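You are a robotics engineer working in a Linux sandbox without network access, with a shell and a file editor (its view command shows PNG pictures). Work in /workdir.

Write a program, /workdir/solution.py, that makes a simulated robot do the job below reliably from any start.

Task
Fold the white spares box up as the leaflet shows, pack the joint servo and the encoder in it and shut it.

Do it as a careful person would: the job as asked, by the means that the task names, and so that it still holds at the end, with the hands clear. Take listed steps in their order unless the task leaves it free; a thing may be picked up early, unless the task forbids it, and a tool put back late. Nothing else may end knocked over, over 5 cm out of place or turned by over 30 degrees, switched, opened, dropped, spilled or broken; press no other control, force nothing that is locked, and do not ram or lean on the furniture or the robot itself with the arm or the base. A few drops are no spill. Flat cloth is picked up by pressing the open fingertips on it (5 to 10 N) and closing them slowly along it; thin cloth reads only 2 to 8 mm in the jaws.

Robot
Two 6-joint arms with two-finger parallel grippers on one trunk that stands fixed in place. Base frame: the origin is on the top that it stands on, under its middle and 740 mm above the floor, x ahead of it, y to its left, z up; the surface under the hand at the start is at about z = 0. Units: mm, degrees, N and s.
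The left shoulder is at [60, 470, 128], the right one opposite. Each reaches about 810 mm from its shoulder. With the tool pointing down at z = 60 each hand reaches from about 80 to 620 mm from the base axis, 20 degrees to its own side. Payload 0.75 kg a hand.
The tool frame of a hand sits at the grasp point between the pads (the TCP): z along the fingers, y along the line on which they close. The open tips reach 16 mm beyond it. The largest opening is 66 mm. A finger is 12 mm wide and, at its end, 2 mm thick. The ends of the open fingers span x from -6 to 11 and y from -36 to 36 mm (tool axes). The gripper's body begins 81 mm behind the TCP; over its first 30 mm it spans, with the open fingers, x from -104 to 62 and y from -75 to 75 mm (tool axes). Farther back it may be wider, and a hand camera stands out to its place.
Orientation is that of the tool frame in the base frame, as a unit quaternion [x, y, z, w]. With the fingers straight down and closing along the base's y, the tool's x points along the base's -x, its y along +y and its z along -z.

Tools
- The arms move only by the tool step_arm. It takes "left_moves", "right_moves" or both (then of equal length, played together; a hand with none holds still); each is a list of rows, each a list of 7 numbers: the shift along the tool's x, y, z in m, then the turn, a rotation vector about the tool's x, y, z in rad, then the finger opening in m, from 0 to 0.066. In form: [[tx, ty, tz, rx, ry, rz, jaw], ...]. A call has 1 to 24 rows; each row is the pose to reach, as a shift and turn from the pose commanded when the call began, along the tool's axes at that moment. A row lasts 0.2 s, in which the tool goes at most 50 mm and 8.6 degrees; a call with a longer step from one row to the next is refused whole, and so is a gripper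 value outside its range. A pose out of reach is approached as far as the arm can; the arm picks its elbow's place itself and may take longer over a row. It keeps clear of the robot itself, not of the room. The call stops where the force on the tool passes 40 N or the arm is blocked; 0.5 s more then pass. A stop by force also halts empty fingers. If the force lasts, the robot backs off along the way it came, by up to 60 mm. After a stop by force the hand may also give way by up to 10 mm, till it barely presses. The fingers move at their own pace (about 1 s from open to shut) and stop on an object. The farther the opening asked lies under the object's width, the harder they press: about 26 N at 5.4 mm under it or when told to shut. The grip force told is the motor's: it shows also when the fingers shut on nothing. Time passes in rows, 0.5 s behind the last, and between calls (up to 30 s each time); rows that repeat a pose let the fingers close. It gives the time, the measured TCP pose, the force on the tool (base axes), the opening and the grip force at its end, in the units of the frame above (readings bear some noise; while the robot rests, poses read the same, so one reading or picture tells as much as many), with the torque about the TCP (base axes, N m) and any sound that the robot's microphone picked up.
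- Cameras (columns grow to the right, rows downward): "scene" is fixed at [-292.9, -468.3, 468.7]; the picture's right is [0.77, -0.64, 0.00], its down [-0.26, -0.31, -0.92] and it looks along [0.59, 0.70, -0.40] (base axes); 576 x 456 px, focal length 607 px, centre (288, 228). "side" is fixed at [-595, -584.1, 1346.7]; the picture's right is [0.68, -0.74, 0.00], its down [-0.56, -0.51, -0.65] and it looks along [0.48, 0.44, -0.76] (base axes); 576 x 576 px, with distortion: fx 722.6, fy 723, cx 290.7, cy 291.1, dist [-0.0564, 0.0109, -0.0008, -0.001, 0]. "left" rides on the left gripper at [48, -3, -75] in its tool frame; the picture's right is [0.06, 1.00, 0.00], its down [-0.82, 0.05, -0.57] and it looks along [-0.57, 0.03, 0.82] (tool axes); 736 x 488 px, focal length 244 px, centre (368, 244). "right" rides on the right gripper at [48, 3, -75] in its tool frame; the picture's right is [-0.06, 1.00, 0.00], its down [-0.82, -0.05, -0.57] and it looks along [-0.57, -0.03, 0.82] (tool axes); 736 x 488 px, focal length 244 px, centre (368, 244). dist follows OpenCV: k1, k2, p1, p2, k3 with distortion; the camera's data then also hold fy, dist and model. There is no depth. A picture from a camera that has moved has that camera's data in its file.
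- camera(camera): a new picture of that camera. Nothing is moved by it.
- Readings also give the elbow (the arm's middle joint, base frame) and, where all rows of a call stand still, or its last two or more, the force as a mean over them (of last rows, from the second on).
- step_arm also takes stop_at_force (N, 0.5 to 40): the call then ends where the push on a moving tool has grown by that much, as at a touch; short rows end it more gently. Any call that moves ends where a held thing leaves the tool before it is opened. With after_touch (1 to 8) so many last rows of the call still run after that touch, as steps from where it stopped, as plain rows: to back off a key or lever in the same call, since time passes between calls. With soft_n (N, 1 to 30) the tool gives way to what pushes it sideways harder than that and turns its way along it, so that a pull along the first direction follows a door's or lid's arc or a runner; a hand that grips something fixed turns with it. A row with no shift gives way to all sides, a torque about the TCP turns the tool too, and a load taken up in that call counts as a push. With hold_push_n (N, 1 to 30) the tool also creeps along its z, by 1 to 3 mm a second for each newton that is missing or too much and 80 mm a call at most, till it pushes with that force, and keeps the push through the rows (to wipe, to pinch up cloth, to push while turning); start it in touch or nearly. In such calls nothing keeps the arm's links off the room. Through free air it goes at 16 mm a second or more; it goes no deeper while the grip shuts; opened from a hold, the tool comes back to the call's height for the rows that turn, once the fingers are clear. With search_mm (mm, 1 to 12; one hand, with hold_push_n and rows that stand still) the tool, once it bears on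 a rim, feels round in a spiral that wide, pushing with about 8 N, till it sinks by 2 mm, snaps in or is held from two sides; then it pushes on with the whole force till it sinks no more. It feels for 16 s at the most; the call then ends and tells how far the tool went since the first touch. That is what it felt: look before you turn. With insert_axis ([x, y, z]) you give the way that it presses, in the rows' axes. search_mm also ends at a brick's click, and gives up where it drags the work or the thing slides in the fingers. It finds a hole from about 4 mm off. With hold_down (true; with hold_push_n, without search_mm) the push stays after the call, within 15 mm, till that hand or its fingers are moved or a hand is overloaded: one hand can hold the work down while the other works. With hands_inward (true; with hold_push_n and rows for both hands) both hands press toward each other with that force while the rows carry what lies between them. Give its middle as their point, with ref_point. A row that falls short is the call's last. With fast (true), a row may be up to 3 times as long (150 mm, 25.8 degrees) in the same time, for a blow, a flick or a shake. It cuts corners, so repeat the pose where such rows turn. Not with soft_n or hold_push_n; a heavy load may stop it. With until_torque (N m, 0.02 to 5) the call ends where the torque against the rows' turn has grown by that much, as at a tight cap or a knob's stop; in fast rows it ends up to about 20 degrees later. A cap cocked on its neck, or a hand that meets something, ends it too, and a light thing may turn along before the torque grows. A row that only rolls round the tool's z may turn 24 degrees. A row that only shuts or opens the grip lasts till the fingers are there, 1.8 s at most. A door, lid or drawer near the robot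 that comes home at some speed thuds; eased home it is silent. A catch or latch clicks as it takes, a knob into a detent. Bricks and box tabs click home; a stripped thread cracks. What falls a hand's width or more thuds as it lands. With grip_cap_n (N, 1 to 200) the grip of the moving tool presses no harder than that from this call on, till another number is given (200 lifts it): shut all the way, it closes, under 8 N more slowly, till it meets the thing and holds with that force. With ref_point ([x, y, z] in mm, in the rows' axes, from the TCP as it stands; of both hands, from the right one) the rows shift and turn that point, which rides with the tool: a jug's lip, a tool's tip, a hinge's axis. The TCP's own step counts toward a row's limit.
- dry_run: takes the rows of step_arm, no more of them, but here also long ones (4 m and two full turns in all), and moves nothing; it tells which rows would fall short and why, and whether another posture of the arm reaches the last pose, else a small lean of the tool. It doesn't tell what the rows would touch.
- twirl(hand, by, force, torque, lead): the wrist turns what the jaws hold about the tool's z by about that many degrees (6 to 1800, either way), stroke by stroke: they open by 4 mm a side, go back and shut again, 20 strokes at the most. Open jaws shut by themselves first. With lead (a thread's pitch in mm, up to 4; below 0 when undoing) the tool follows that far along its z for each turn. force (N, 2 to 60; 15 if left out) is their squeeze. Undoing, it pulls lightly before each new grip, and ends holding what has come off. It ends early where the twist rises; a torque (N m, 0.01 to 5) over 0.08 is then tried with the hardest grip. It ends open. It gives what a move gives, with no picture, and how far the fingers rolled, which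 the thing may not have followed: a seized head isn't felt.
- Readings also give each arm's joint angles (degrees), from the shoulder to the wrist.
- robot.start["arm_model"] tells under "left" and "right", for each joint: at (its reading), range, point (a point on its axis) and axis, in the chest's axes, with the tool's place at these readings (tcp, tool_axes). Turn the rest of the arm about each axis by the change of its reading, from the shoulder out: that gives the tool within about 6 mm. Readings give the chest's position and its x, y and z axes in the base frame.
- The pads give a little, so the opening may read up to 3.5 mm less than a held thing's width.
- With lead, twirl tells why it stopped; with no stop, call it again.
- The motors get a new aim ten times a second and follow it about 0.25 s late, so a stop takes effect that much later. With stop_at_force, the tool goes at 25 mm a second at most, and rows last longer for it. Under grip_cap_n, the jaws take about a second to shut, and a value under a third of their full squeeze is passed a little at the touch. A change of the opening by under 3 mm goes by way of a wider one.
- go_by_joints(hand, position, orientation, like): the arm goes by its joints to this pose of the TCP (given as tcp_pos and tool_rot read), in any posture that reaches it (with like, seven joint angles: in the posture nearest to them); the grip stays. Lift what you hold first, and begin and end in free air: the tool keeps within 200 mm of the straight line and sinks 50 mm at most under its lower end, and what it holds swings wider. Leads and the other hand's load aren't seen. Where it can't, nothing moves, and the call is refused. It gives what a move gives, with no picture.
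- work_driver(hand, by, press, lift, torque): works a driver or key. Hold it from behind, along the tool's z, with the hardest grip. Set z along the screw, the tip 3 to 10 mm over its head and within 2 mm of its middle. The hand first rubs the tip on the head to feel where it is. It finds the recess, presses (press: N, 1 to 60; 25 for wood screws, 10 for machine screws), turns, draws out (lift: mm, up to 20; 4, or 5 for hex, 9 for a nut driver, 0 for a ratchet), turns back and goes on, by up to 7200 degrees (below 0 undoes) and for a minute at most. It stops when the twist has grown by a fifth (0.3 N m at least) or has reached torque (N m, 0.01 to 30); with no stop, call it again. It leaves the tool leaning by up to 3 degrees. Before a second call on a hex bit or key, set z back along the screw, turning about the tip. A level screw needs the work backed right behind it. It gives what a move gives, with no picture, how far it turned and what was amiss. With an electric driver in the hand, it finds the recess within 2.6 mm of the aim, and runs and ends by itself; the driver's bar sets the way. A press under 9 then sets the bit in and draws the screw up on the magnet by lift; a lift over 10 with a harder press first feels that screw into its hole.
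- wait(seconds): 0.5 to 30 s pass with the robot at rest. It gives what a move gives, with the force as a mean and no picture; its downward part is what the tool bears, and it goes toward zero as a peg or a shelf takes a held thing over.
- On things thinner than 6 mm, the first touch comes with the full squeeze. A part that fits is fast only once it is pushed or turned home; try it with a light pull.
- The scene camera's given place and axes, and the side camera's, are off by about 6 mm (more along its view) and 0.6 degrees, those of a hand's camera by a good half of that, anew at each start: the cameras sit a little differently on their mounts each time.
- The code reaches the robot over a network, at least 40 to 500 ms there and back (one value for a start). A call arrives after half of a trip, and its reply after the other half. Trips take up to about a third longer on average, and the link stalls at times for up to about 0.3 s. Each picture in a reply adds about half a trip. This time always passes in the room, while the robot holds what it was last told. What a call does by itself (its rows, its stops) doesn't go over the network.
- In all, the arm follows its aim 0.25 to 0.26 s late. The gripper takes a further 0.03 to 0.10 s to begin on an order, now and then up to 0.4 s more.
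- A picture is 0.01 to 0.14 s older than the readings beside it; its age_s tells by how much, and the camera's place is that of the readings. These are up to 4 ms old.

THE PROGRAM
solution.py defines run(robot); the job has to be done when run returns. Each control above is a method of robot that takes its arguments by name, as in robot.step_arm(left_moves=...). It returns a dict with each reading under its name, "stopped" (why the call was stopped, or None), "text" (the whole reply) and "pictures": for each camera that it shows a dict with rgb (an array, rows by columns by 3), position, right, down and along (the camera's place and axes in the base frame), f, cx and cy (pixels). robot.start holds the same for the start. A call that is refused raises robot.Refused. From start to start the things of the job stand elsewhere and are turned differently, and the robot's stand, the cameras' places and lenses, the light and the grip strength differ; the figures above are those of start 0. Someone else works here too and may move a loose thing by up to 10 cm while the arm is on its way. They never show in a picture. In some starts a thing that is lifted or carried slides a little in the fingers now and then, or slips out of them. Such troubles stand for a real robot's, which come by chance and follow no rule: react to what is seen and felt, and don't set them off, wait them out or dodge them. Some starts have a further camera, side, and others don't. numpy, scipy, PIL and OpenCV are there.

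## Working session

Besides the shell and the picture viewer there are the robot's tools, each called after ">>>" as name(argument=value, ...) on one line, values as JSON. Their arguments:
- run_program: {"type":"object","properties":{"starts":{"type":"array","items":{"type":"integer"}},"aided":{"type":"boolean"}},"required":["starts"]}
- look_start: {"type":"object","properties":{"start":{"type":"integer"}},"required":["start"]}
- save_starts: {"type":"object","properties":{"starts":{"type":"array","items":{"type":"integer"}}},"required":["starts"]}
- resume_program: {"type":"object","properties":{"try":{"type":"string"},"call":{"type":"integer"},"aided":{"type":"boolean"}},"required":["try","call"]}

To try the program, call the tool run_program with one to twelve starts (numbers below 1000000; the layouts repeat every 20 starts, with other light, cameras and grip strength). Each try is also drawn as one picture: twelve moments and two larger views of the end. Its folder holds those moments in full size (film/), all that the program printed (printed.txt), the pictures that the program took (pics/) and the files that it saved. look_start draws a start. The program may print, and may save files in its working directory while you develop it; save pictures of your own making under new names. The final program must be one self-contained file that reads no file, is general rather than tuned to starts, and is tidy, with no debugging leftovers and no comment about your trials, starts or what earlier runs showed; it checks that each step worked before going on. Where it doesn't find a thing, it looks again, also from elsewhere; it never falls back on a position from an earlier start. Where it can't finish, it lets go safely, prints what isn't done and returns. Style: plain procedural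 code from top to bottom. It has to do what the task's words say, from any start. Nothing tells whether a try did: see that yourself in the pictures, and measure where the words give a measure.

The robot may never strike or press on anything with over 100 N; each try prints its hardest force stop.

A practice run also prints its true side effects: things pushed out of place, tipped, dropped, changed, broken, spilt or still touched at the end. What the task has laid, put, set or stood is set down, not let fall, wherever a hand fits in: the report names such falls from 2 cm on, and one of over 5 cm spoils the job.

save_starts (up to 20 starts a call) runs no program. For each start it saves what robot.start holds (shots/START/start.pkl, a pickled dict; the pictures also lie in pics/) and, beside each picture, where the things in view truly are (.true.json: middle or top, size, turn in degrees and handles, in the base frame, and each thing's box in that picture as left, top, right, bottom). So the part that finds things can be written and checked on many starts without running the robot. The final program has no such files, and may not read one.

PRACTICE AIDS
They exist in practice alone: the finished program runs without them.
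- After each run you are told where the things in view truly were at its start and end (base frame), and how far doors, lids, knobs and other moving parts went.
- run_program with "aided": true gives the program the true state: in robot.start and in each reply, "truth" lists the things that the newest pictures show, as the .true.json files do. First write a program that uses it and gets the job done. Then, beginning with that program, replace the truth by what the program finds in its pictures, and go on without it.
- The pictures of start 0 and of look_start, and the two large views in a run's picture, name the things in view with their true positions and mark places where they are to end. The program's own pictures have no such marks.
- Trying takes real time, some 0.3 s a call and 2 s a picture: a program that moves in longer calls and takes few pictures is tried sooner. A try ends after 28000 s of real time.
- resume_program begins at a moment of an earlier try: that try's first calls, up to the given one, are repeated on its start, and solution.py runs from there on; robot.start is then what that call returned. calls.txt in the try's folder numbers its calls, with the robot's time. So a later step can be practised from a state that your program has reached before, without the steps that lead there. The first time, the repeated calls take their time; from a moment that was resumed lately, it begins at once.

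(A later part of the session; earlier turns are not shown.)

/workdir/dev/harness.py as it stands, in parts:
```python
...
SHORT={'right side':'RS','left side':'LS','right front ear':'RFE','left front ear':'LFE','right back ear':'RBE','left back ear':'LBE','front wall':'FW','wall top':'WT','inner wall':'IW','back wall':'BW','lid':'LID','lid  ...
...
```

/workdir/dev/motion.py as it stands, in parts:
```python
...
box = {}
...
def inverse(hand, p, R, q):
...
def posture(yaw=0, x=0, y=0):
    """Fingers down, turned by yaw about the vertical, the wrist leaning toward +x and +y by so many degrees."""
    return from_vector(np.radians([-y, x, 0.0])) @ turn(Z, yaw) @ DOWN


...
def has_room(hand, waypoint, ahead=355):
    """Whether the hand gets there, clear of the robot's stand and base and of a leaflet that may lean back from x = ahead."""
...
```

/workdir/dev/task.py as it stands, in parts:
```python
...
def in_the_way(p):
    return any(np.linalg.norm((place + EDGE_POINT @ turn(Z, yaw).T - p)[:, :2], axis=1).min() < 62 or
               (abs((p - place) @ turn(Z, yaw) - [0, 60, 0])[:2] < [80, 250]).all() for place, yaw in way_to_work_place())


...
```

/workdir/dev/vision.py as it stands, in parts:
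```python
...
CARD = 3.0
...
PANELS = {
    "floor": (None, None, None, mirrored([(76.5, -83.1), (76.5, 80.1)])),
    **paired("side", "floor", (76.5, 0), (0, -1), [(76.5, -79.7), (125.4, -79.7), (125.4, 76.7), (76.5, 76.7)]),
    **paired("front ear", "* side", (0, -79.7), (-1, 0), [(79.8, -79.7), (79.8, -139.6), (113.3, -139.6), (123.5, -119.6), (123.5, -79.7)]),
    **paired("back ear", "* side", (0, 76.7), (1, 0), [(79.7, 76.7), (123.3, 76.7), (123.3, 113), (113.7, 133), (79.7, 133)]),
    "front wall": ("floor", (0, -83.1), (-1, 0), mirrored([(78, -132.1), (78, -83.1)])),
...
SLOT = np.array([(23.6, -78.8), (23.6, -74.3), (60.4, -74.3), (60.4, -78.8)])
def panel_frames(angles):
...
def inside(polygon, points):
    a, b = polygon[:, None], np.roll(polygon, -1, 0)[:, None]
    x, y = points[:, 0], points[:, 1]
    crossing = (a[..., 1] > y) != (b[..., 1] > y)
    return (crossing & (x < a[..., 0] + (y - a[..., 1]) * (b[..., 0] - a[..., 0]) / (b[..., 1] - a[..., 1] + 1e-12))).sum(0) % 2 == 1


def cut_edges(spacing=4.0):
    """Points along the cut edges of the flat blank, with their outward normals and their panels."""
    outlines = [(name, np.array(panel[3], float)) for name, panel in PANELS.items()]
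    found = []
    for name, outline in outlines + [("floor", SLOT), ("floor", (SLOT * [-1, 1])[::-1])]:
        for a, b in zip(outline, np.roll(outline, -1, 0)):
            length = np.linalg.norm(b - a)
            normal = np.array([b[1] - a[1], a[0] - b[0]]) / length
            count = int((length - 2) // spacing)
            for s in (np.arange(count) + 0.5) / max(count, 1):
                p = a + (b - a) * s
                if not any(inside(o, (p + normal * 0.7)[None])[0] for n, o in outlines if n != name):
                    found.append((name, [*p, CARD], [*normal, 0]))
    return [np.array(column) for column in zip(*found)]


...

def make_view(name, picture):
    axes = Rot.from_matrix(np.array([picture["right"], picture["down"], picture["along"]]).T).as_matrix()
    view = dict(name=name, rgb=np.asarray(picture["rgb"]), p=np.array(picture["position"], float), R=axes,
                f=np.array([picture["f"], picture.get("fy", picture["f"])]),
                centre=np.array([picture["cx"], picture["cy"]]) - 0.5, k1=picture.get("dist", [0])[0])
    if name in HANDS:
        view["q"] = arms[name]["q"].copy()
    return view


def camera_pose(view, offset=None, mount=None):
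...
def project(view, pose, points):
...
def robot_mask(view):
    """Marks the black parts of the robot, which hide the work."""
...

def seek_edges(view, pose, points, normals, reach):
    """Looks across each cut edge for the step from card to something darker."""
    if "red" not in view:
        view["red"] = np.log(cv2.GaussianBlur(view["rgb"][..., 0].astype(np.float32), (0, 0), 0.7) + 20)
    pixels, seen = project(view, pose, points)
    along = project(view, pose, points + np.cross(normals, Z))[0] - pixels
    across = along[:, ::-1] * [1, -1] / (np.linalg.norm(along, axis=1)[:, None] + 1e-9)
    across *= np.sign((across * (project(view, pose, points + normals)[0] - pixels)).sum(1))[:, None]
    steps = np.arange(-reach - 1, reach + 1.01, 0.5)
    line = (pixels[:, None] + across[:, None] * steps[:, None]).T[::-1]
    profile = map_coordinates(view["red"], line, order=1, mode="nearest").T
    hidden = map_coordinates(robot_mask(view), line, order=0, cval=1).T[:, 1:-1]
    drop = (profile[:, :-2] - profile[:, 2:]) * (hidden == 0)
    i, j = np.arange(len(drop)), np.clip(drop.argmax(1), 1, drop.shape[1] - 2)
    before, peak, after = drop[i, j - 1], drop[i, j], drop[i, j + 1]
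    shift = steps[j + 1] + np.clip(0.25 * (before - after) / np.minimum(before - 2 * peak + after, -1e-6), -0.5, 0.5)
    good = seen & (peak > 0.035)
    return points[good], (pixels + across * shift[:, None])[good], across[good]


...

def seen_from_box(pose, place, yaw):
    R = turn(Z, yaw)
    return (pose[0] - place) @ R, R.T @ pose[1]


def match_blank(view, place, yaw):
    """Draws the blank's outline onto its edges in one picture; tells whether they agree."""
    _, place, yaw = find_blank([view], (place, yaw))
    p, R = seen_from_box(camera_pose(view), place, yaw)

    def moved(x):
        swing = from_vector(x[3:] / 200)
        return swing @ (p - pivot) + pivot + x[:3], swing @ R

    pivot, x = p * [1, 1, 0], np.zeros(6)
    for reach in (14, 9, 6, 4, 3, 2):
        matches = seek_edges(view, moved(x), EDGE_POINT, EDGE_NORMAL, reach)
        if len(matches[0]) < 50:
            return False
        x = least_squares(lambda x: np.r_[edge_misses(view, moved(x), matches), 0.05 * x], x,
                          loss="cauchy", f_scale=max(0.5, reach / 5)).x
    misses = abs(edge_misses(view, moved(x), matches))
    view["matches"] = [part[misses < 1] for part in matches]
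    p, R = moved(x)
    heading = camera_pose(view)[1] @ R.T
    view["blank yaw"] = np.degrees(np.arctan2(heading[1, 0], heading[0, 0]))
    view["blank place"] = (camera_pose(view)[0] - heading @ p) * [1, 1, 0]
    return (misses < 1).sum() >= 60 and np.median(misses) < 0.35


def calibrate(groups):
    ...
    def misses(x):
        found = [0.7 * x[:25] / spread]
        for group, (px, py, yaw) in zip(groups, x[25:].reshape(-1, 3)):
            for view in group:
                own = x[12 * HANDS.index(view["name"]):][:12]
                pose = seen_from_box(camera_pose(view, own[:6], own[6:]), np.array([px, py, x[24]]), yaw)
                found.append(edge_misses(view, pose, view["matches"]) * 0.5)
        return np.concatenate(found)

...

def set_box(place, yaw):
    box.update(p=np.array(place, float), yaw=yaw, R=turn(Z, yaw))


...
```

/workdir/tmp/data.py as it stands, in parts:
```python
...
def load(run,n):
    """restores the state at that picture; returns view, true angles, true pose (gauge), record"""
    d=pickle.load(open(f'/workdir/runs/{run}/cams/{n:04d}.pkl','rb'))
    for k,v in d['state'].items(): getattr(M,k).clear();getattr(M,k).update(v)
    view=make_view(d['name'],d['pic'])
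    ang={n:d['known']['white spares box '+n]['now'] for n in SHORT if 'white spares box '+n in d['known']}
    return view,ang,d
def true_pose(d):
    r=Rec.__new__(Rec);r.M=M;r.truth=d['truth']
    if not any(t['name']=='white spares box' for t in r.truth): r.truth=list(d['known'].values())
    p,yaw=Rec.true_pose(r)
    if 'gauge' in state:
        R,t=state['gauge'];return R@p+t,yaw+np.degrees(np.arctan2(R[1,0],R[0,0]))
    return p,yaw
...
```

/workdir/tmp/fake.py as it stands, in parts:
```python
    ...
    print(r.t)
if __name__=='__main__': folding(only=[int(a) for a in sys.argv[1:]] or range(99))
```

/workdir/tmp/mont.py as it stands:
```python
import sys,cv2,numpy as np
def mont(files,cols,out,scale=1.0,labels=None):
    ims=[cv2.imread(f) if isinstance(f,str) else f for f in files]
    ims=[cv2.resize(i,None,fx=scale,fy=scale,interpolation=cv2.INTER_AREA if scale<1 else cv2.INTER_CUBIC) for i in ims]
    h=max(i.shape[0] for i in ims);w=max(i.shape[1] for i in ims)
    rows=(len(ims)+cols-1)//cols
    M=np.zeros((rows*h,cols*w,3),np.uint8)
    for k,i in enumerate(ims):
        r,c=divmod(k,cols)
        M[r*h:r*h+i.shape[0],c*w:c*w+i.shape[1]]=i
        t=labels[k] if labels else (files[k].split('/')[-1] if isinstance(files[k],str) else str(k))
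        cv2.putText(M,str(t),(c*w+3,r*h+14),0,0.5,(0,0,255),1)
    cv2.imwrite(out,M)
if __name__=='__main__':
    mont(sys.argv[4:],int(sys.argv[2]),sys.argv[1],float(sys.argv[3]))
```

View /workdir/tmp/m.png

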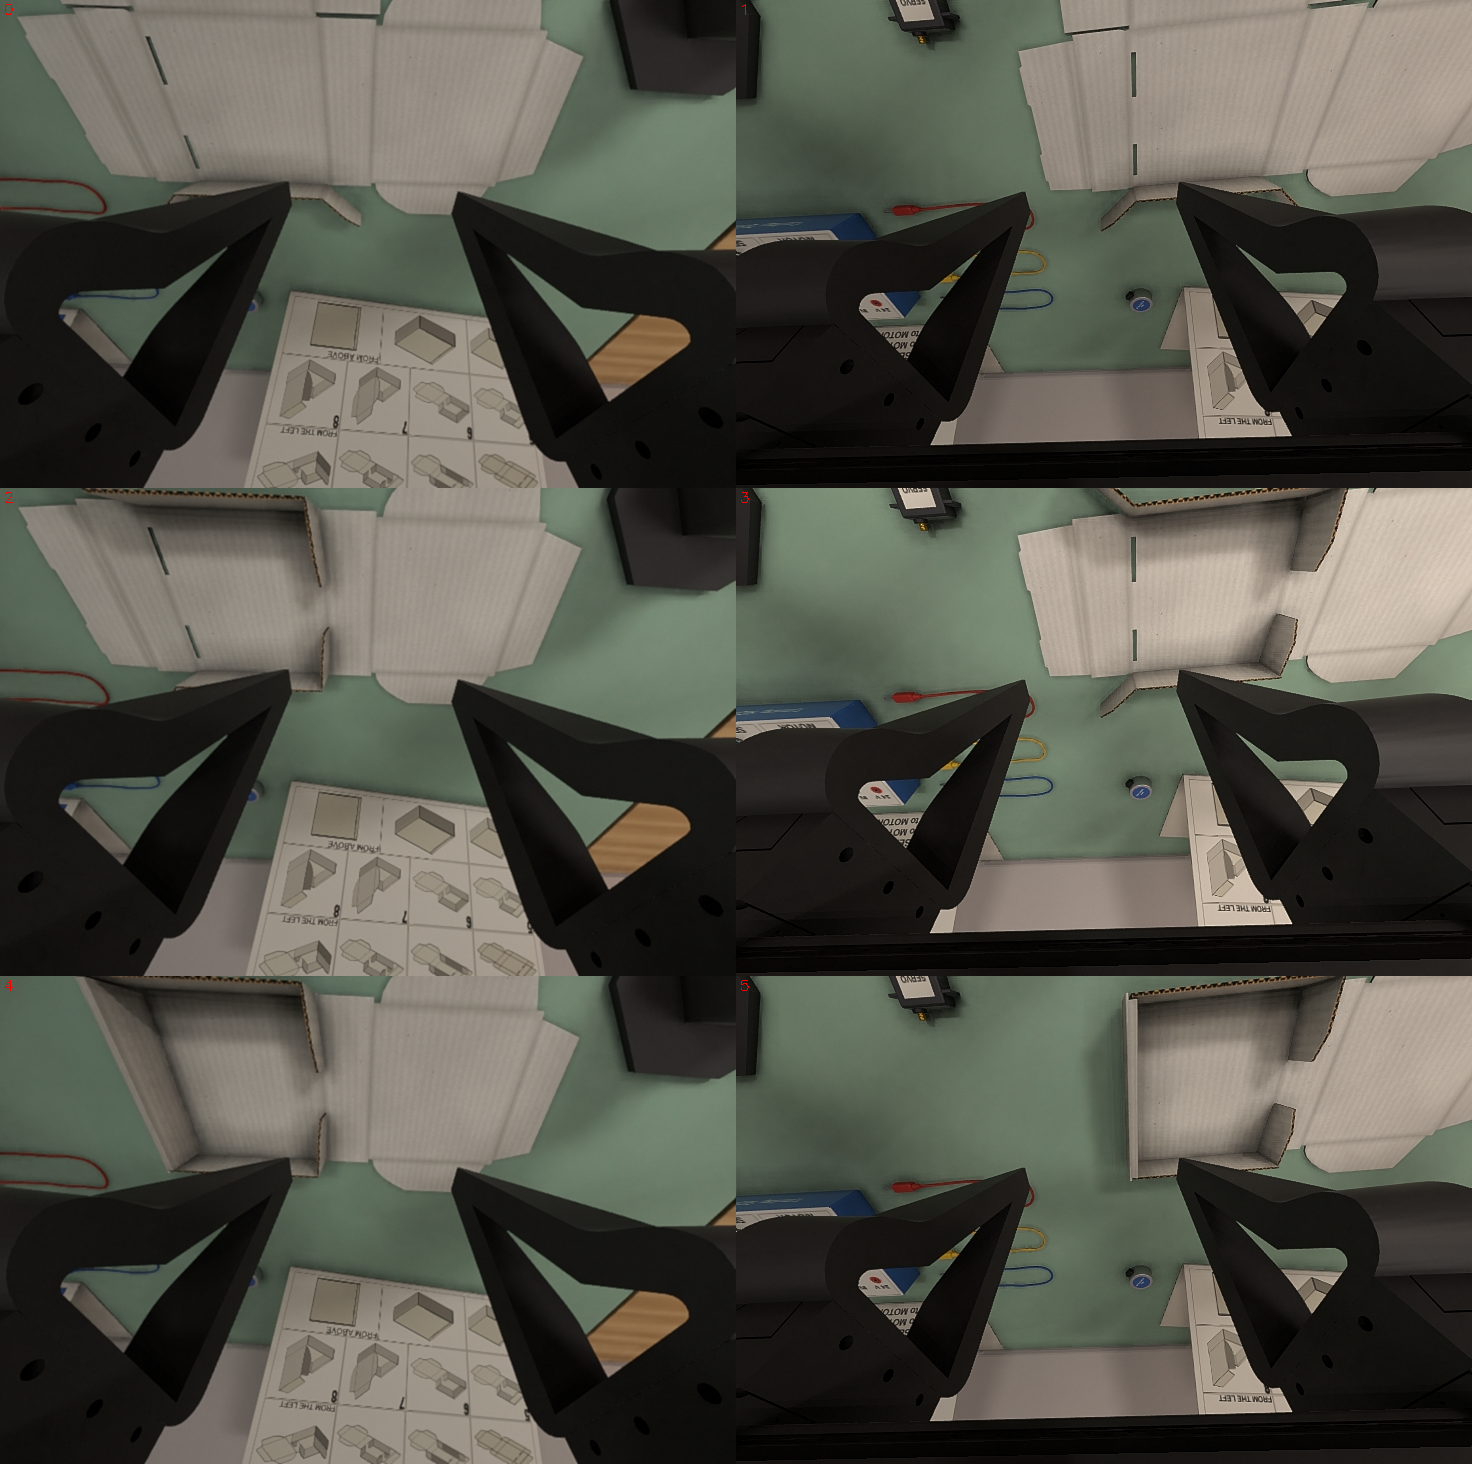

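View /workdir/tmp/m2.png

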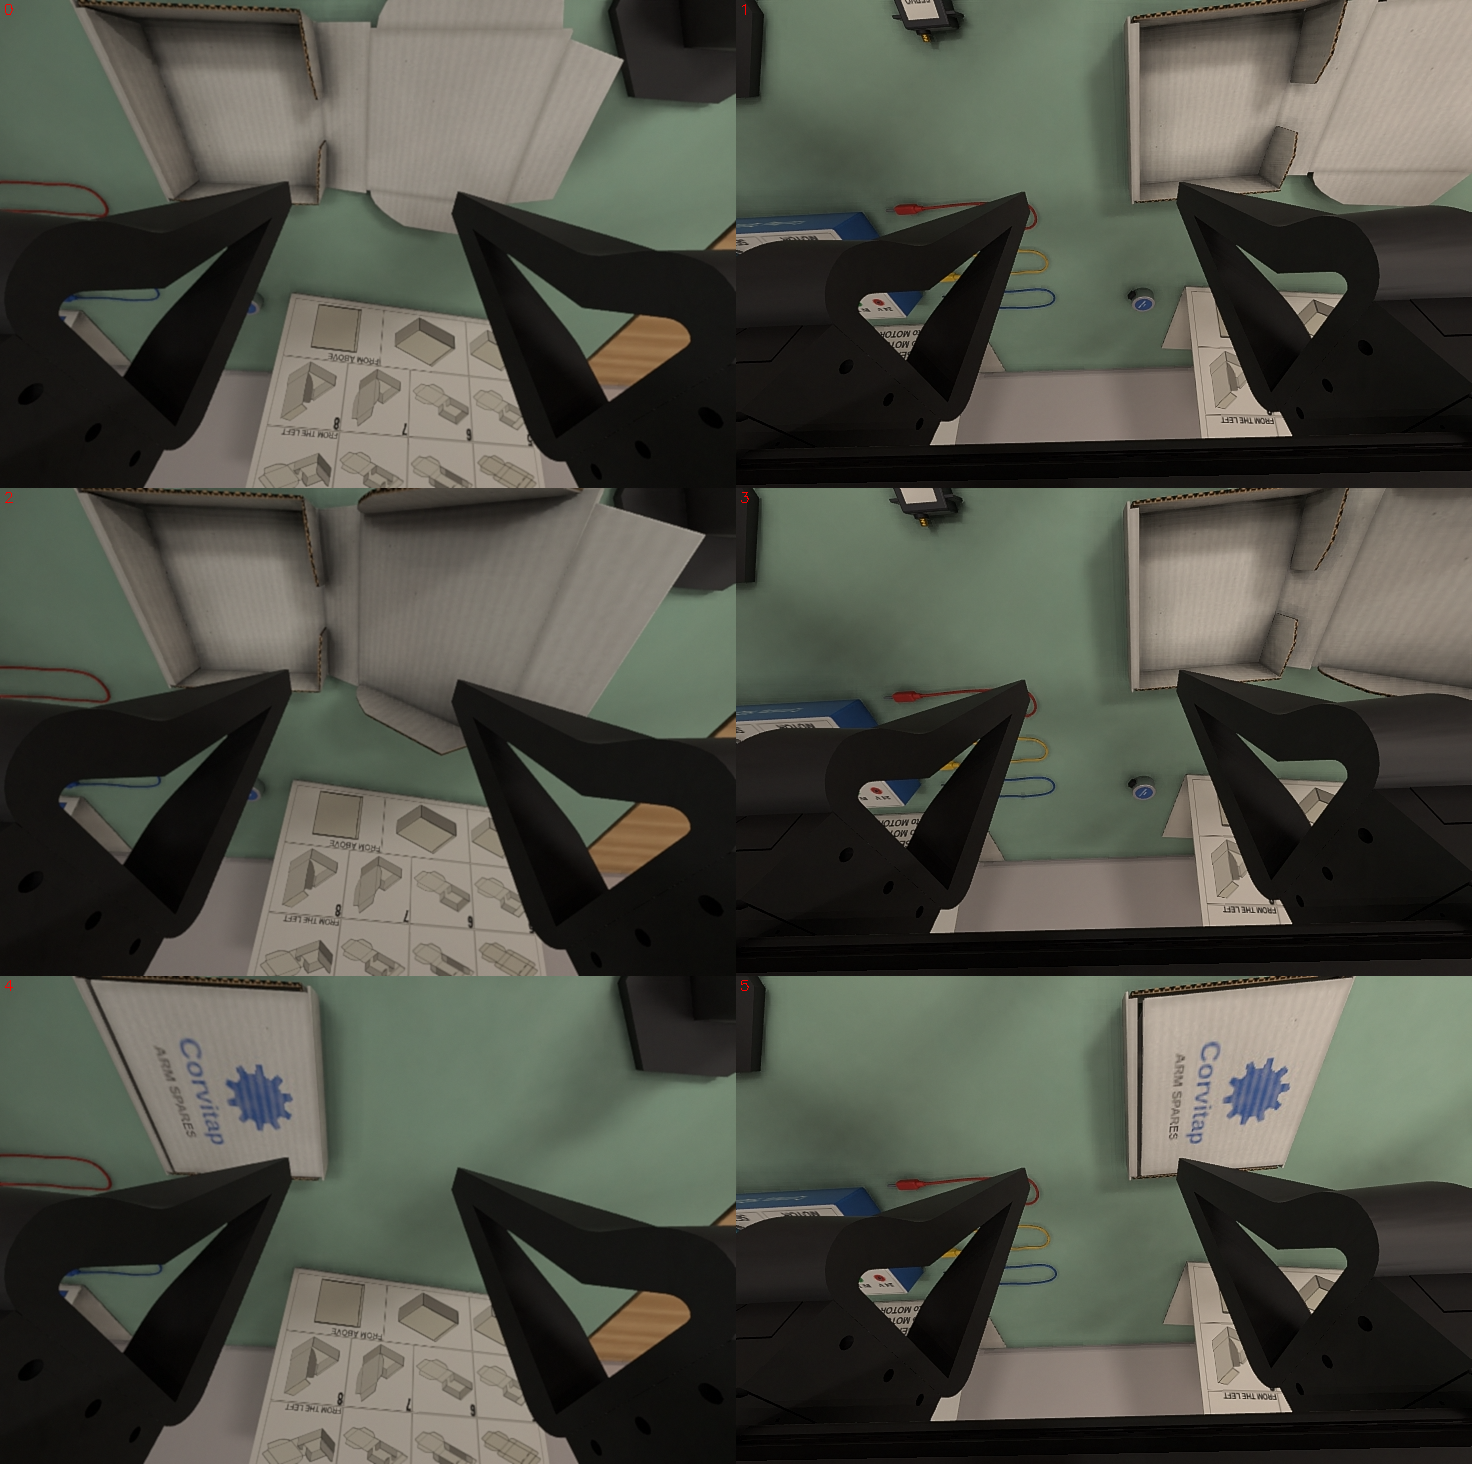

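```bash
cd /workdir; python - <<'E'
import sys;sys.path.insert(0,'/workdir/tmp')
from data import *
import truths
for i in range(20):
    T=truths.load(i)
    print(i,' | '.join(f"{n[-7:]} {np.array(T[n]['centre'][:2]).astype(int)} {T[n].get('yaw'):.0f}" for n in T if n in('white spares box','joint servo','encoder') or 'lead' in n))
print([ (n,T[n].get('centre'),T[n].get('size')) for n in T if 'spares box' not in n])
v,a,d=load('059_start6',112)
print(arms['left']['limits'].T, arms['left']['offset'],arms['left']['mount'],arms['right']['offset'],arms['right']['mount'])
for hand,tip,R in (('left',[207,265,280],posture(-90,0,5)),('right',[207,-25,280],posture(90,0,-10)),('left',[230,170,280],posture(0,5,0)),('right',[230,-70,280],posture(0,5,0)),('right',[230,-70,280],posture(0,5,-15))):
    q=inverse(hand,np.array(tip)-R@TIP,R,arms[hand]['aim']);print(hand,q,has_room(hand,(np.array(tip,float),R)))
E
```

```text
Traceback (most recent call last):
  File "<stdin>", line 6, in <module>
  File "<stdin>", line 6, in <genexpr>
TypeError: unsupported format string passed to NoneType.__format__
```

```bash
cd /workdir; python - <<'E'
import sys;sys.path.insert(0,'/workdir/tmp')
from data import *
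ims=[]
for run,n,(x,y) in (('059_start6',154,(270,0)),('059_start6',266,(370,0)),('059_start6',276,(330,0)),('059_start6',324,(60,0))):
    v,a,d=load(run,n);p,yaw=true_pose(d)
    ims.append(cv2.resize(v['rgb'][y:y+240,x:x+360,::-1],None,fx=2.2,fy=2.2,interpolation=cv2.INTER_CUBIC))
mont(ims,2,'tmp/m.png',1.0)
E
```

```text
(no output)
```

View /workdir/tmp/m.png

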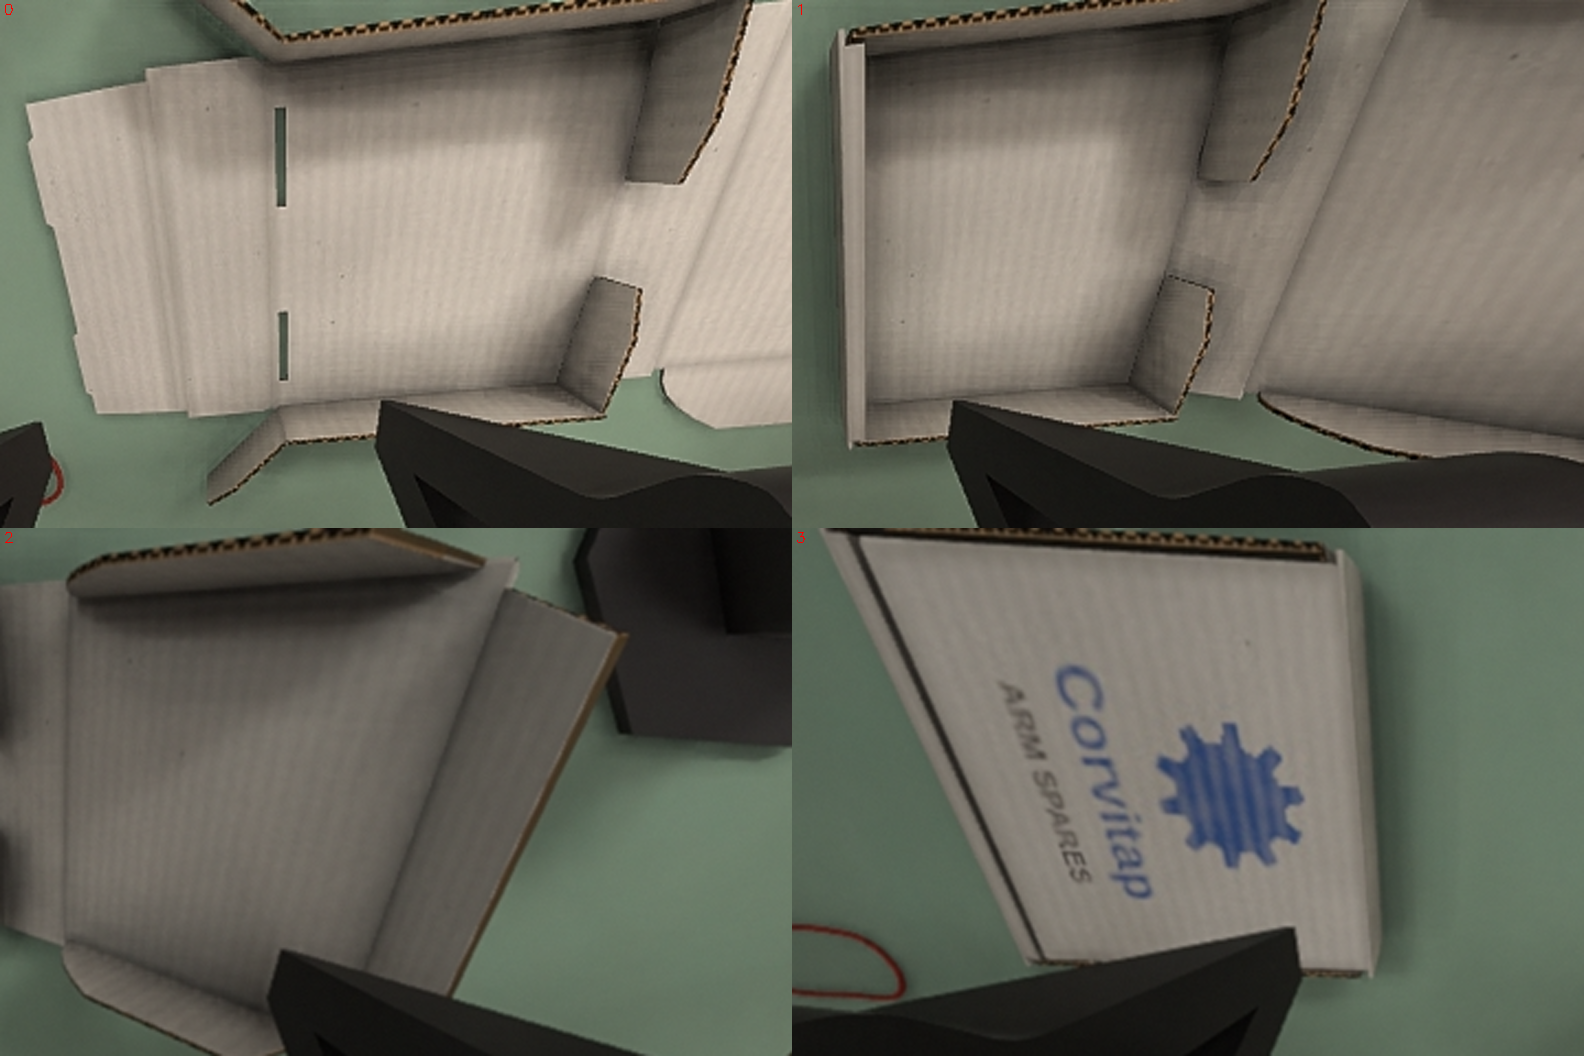

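```bash
cd /workdir; python - <<'E'
import sys;sys.path.insert(0,'/workdir/tmp')
from data import *
import truths
for i in range(20):
    T=truths.load(i)
    print(i,' | '.join(f"{n[-7:]} {np.array(T[n]['centre'][:2]).astype(int)} {T[n].get('yaw')}" for n in sorted(T) if n in('white spares box','joint servo','encoder')))
print([ (n,T[n].get('centre'),T[n].get('size')) for n in T if 'spares box' not in n])
v,a,d=load('059_start6',112)
print(arms['left']['limits'].T, arms['left']['offset'],arms['left']['mount'],arms['right']['offset'],arms['right']['mount'])
for hand,tip,R in (('left',[207,265,280],posture(-90,0,5)),('right',[207,-25,280],posture(90,0,-10)),('left',[230,170,280],posture(0,5,0)),('right',[230,-70,280],posture(0,5,0)),('right',[230,-70,280],posture(0,5,-15))):
    q=inverse(hand,np.array(tip)-R@TIP,R,arms[hand]['aim']);print(hand,q,has_room(hand,(np.array(tip,float),R)))
E
```

```text
0 encoder [410 -79] -112.0 | t servo [184 -83] 142.0 | res box [194 117] 29.0
1 encoder [ 334 -138] 148.0 | t servo [ 115 -192] 126.0 | res box [168 152] 33.0
2 encoder [264 -44] 87.0 | t servo [98 -5] 73.0 | res box [135 224] 9.0
3 encoder [ 273 -154] 55.0 | t servo [ 121 -183] -42.0 | res box [189  95] -21.0
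4 encoder [ 139 -138] 114.0 | t servo [ 348 -130] 48.0 | res box [156 104] -10.0
5 encoder [128 -68] -166.0 | t servo [ 335 -181] -85.0 | res box [265 118] -17.0
6 encoder [491 -20] 148.0 | t servo [169 -41] -146.0 | res box [269 125] 18.0
7 encoder [396 -39] 108.0 | t servo [249 -96] -87.0 | res box [ 90 154] -4.0
8 encoder [ 347 -229] 128.0 | t servo [ 114 -203] 72.0 | res box [222 110] -7.0
9 encoder [  81 -291] 38.0 | t servo [  93 -165] -79.0 | res box [249 -55] 5.0
10 encoder [ 305 -106] 90.0 | t servo [125 -86] 80.0 | res box [199 118] 25.0
11 encoder [ 461 -129] -26.0 | t servo [ 158 -214] -31.0 | res box [225  24] 18.0
12 encoder [203 -73] -133.0 | t servo [ 383 -117] -155.0 | res box [190 153] 14.0
13 encoder [ 345 -124] -59.0 | t servo [ 205 -173] -24.0 | res box [282 136] -9.0
14 encoder [ 411 -173] 141.0 | t servo [ 212 -210] 42.0 | res box [201 -20] 35.0
15 encoder [ 386 -186] -92.0 | t servo [ 238 -209] -150.0 | res box [191  21] 14.0
16 encoder [ 379 -153] -26.0 | t servo [ 182 -121] 112.0 | res box [206 109] -23.0
17 encoder [ 330 -153] -61.0 | t servo [217 -92] 4.0 | res box [317 139] 22.0
18 encoder [ 469 -108] 116.0 | t servo [ 246 -125] 55.0 | res box [201 115] 30.0
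19 encoder [ 417 -134] -10.0 | t servo [ 149 -111] -98.0 | res box [176  86] -39.0
[('joint servo', [149.0, -111.0, 10.0], [54.0, 50.0, 20.0]), ('encoder', [417.0, -134.0, 10.0], [42.0, 48.0, 20.0]), ('leaflet', [522.0, 184.0, 133.0], [420.0, 193.0, 265.0]), ('yellow patch lead', [352.0, -291.0, 3.0], None), ('red patch lead', [267.0, -291.0, 3.0], None), ('blue patch lead', [437.0, -292.0, 3.0], None)]
[[-175. -104.    2. -175. -105. -175.]
 [ 175.   70.  178.  175.  126.  175.]] [-1.  -0.1  0.3  3.5 -1.5 -0.5] [-3.  -0.3  0.3  0.6 -0.1  0. ] [-0.1  0.3  0.4 -1.  -0.8 -1.1] [-0.3  1.7 -9.9  0.1 -0.2  0. ]
left [ 52.2 -21.2  98.5   3.1  98.8 -37.3] True
right [ 70.3  18.8  51.6   3.4 100.1 -18.9] True
left [ 57.4   0.8  76.2   4.4 105.7  58.4] True
right [ 64.4  21.2  47.6   5.  113.3  66.2] True
right [60.9  8.4 67.9 11.7 92.9 62.5] True
```

```bash
cd /workdir; cp -r dev dev_0207; python - <<'E'
s=open('dev/vision.py').read()
a=s.index('def cut_edges');b=s.index('def make_view')
s=s[:a]+'''def edge_points(spacing=4.0):
    """Points along the panels' edges in the flat blank: their panels, places, outward normals and whether they are cut."""
    outlines = [(k, np.array(panel[3], float)) for k, panel in enumerate(PANELS.values())]
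    found = []
    for k, outline in outlines + [(0, SLOT), (0, (SLOT * [-1, 1])[::-1])]:
        for a, b in zip(outline, np.roll(outline, -1, 0)):
            length = np.linalg.norm(b - a)
            normal = np.array([b[1] - a[1], a[0] - b[0]]) / length
            count = int((length - 2) // spacing)
            for s in (np.arange(count) + 0.5) / max(count, 1):
                p = a + (b - a) * s
                beyond = [n for n, o in outlines if n != k and inside(o, (p + normal * 0.7)[None])[0]]
                if not beyond or beyond[0] < k:
                    found.append((k, [*p, CARD / 2], [*normal, 0], not beyond))
    return [np.array(column) for column in zip(*found)]


def panel_map():
    """Which panel each square millimetre of the flat blank belongs to, counted from its middle at (350, 350)."""
    owner = np.full((700, 700), -1, np.int16)
    for k, panel in enumerate(PANELS.values()):
        cv2.fillPoly(owner, [np.round((np.array(panel[3]) + 350) * 16).astype(np.int32)], k, shift=4)
    return owner.T


EDGE_PANEL, EDGE_POINT, EDGE_NORMAL, EDGE_CUT = edge_points()
PANEL_MAP = panel_map()
CREASES = list(PANELS)[1:]


'''+s[b:]
a=s.index('def seek_edges');b=s.index('def seen_from_box')
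s=s[:a]+'''def stacked_frames(angles):
    return [np.array(part) for part in zip(*panel_frames(angles).values())]


def edges_in_sight(eye, frames):
    """The edges that show from a place: their panels, points in the flat blank, places, directions and ways off the card."""
    R, t = frames
    Q = R[EDGE_PANEL]
    points = np.einsum("nij,nj->ni", Q, EDGE_POINT) + t[EDGE_PANEL]
    ray = np.einsum("ni,nij->nj", eye - points, Q)
    ray /= np.linalg.norm(ray, axis=1)[:, None]
    facing, open_cut = np.outer(np.sign(ray[:, 2]), Z), (ray * EDGE_NORMAL).sum(1)
    off = EDGE_NORMAL * abs(ray[:, 2:]) - facing * open_cut[:, None]
    off = off / (np.linalg.norm(off, axis=1)[:, None] + 1e-9)
    rim = EDGE_POINT + CARD / 2 * np.where(EDGE_CUT[:, None], facing, off)
    rim_place, along, off = (np.einsum("nij,nj->ni", Q, v) for v in (rim, np.cross(EDGE_NORMAL, Z), off))
    start = np.einsum("ki,kij->kj", eye - t, R)[:, None]
    rays = (points + 2.5 * off - eye) @ R
    share = (CARD / 2 - start[..., 2]) / (rays[..., 2] + 1e-9)
    i, j = np.clip(start[..., :2] + share[..., None] * rays[..., :2] + 350.5, 0, 699).astype(int).transpose(2, 0, 1)
    hit = PANEL_MAP[i, j] == np.arange(len(R))[:, None]
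    shows = ~(hit & (share < 1)).any(0) & (~hit.any(0) | EDGE_CUT & (open_cut > 0.3))
    return [part[shows] for part in (EDGE_PANEL, rim, rim_place + t[EDGE_PANEL], along, off)]


def edge_profiles(view, pose, frames, reach):
    """Looks across each edge in sight for the step from white card to its brown core or to the table."""
    if "white" not in view:
        logs = np.log(cv2.GaussianBlur(view["rgb"].astype(np.float32), (0, 0), 0.7) + 20)
        view["white"] = np.where(robot_mask(view), np.nan, logs @ np.float32(WHITE))
    panels, rim, points, along, off = edges_in_sight(pose[0], frames)
    pixels, seen = project(view, pose, points)
    along = project(view, pose, points + along)[0] - pixels
    length = np.linalg.norm(along, axis=1)
    across = along[:, ::-1] * [1, -1] / (length[:, None] + 1e-9)
    across *= np.sign((across * (project(view, pose, points + off)[0] - pixels)).sum(1))[:, None]
    steps = np.arange(-reach - 1, reach + 1.01, 0.5)
    profile = map_coordinates(view["white"], (pixels[:, None] + across[:, None] * steps[:, None]).T[::-1], order=1, mode="nearest").T
    drop = profile[:, :-2] - profile[:, 2:]
    seen &= np.isfinite(drop[:, 2 * reach + 1]) & (length > 0.25)
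    return [part[seen] for part in (panels, rim, pixels, across, length, np.nan_to_num(drop))] + [steps[1:-1]]


WHITE = [1, -1, 1]


def seek_edges(view, pose, frames, reach):
    panels, rim, pixels, across, _, drop, steps = edge_profiles(view, pose, frames, reach)
    i, j = np.arange(len(drop)), np.clip(drop.argmax(1), 1, drop.shape[1] - 2)
    before, peak, after = drop[i, j - 1], drop[i, j], drop[i, j + 1]
    shift = steps[j] + np.clip(0.25 * (before - after) / np.minimum(before - 2 * peak + after, -1e-6), -0.5, 0.5)
    return [part[peak > 0.04] for part in (panels, rim, pixels + across * shift[:, None], across)]


def edge_misses(view, pose, frames, matches):
    panels, rim, pixels, across = matches
    points = np.einsum("nij,nj->ni", frames[0][panels], rim) + frames[1][panels]
    return ((project(view, pose, points)[0] - pixels) * across).sum(1)


FLAT = stacked_frames({})


'''+s[b:]
s=s.replace('seek_edges(view, moved(x), EDGE_POINT, EDGE_NORMAL, reach)','seek_edges(view, moved(x), FLAT, reach)').replace('edge_misses(view, moved(x), matches)','edge_misses(view, moved(x), FLAT, matches)').replace('edge_misses(view, pose, view["matches"])','edge_misses(view, pose, FLAT, view["matches"])')
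s=s.replace('''def set_box(''','''def unpack(shape, views):
    """A shape is the box's x, y and yaw and the angles of its creases."""
    place = np.array([*shape[:2], box["p"][2]])
    return [seen_from_box(view["pose"], place, shape[2]) for view in views], stacked_frames(dict(zip(CREASES, shape[3:])))


def agreement(shape, views, reach=3):
    """How much of a shape's outline the pictures bear out, and how much of it is in sight."""
    poses, frames = unpack(shape, views)
    found, in_sight = np.zeros((2, len(PANELS)))
    for view, pose in zip(views, poses):
        panels, _, _, _, length, drop, steps = edge_profiles(view, pose, frames, reach)
        weight = np.minimum(length, 1.2)
        found += np.bincount(panels, weight * (np.clip(drop / 0.1, 0, 1) * (1 - (steps / (reach + 1)) ** 2)).max(1), len(PANELS))
        in_sight += np.bincount(panels, weight, len(PANELS))
    return found, in_sight


def merit(shape, views, reach=3):
    found, in_sight = agreement(shape, views, reach)
    return (found - 0.5 * in_sight).sum()


def settle(shape, views, reaches):
    """Draws a shape onto the nearest edges."""
    first = shape
    for reach in reaches:
        poses, frames = unpack(shape, views)
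        matches = [seek_edges(view, pose, frames, reach) for view, pose in zip(views, poses)]

        def misses(shape):
            poses, frames = unpack(shape, views)
            return np.concatenate([edge_misses(*group[:2], frames, group[2]) for group in zip(views, poses, matches)] + [0.1 * (shape - first)])

        shape = least_squares(misses, shape, loss="cauchy", f_scale=max(0.7, reach / 4), max_nfev=6, x_scale=np.ones(len(shape))).x
    return shape


def set_box(''')
open('dev/vision.py','w').write(s)
E
sed -i 's/place + EDGE_POINT @/place + EDGE_POINT @/' dev/task.py
cat > tmp/t1.py <<'E'
import sys,time;sys.path.insert(0,'/workdir/tmp')
from data import *
import vision
def pair(run,n):
    v0,a,d=load(run,n);v1,a,d=load(run,n+1);p,yaw=true_pose(d)
    for v in (v0,v1): v['pose']=camera_pose(v)
    return [v0,v1],np.r_[p[:2],yaw,[a.get(c,0) for c in CREASES]],d
def draw(views,shape,out=None,scale=1.5):
    ims=[];poses,frames=unpack(shape,views)
    for v,pose in zip(views,poses):
        im=cv2.resize(v['rgb'][...,::-1].copy(),None,fx=scale,fy=scale,interpolation=cv2.INTER_CUBIC)
        panels,_,px,ac,l,drop,steps=edge_profiles(v,pose,frames,2)
        for p,g in zip(px,drop.max(1)): cv2.circle(im,tuple(np.round(((p+.5)*scale-.5)*16).astype(int).tolist()),20,(0,255,0) if g>0.08 else (0,0,255),-1,cv2.LINE_AA,4)
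        ims.append(im[:int(270*scale)])
    return ims
if __name__=='__main__':
    print(len(EDGE_PANEL),[SHORT[c] for c in CREASES])
    ims=[]
    for n in (133,204,276,324):
        views,T,d=pair('059_start6',n)
        t=time.time();m=merit(T,views);t1=time.time();s=settle(T,views,(4,2));f,i=agreement(s,views)
        print(n,round(m),round(merit(s,views)),round(f.sum()/i.sum(),2),s-T,round(t1-t,3),round(time.time()-t1,2))
        ims+=draw(views,s,scale=1.3)
    mont(ims,2,'tmp/m.png')
E
python tmp/t1.py
```

```text
888 ['RS', 'LS', 'RFE', 'LFE', 'RBE', 'LBE', 'FW', 'WT', 'IW', 'BW', 'LID', 'RW', 'LW', 'FL']
133 203 207 0.98 [-0.1  0.4  0.2 -1.3 -0.7 -1.3 -0.5 -0.8 -0.   0.3  0.2  0.2  0.  -0.1 -0.6  0.1  1. ] 0.096 0.3
204 173 175 0.94 [-0.3  0.   0.  -1.3 -0.8  0.   0.1  0.6  0.7  0.2  0.1  0.   1.2 -1.4 -0.7  2.9  1.3] 0.067 0.36
276 145 154 0.89 [ 0.1  0.7 -0.  -0.8 -1.1  0.  -0.   0.2 -0.1 -0.4  0.   0.   0.6 -0.  -0.8 -0.2 -0.6] 0.071 0.18
324 110 143 0.91 [ 0.1 -0.9  0.2  1.5  2.2  0.   0.   0.6 -0.   1.2  0.5  0.  -1.3 -1.5  0.   0.   0. ] 0.059 0.26
```

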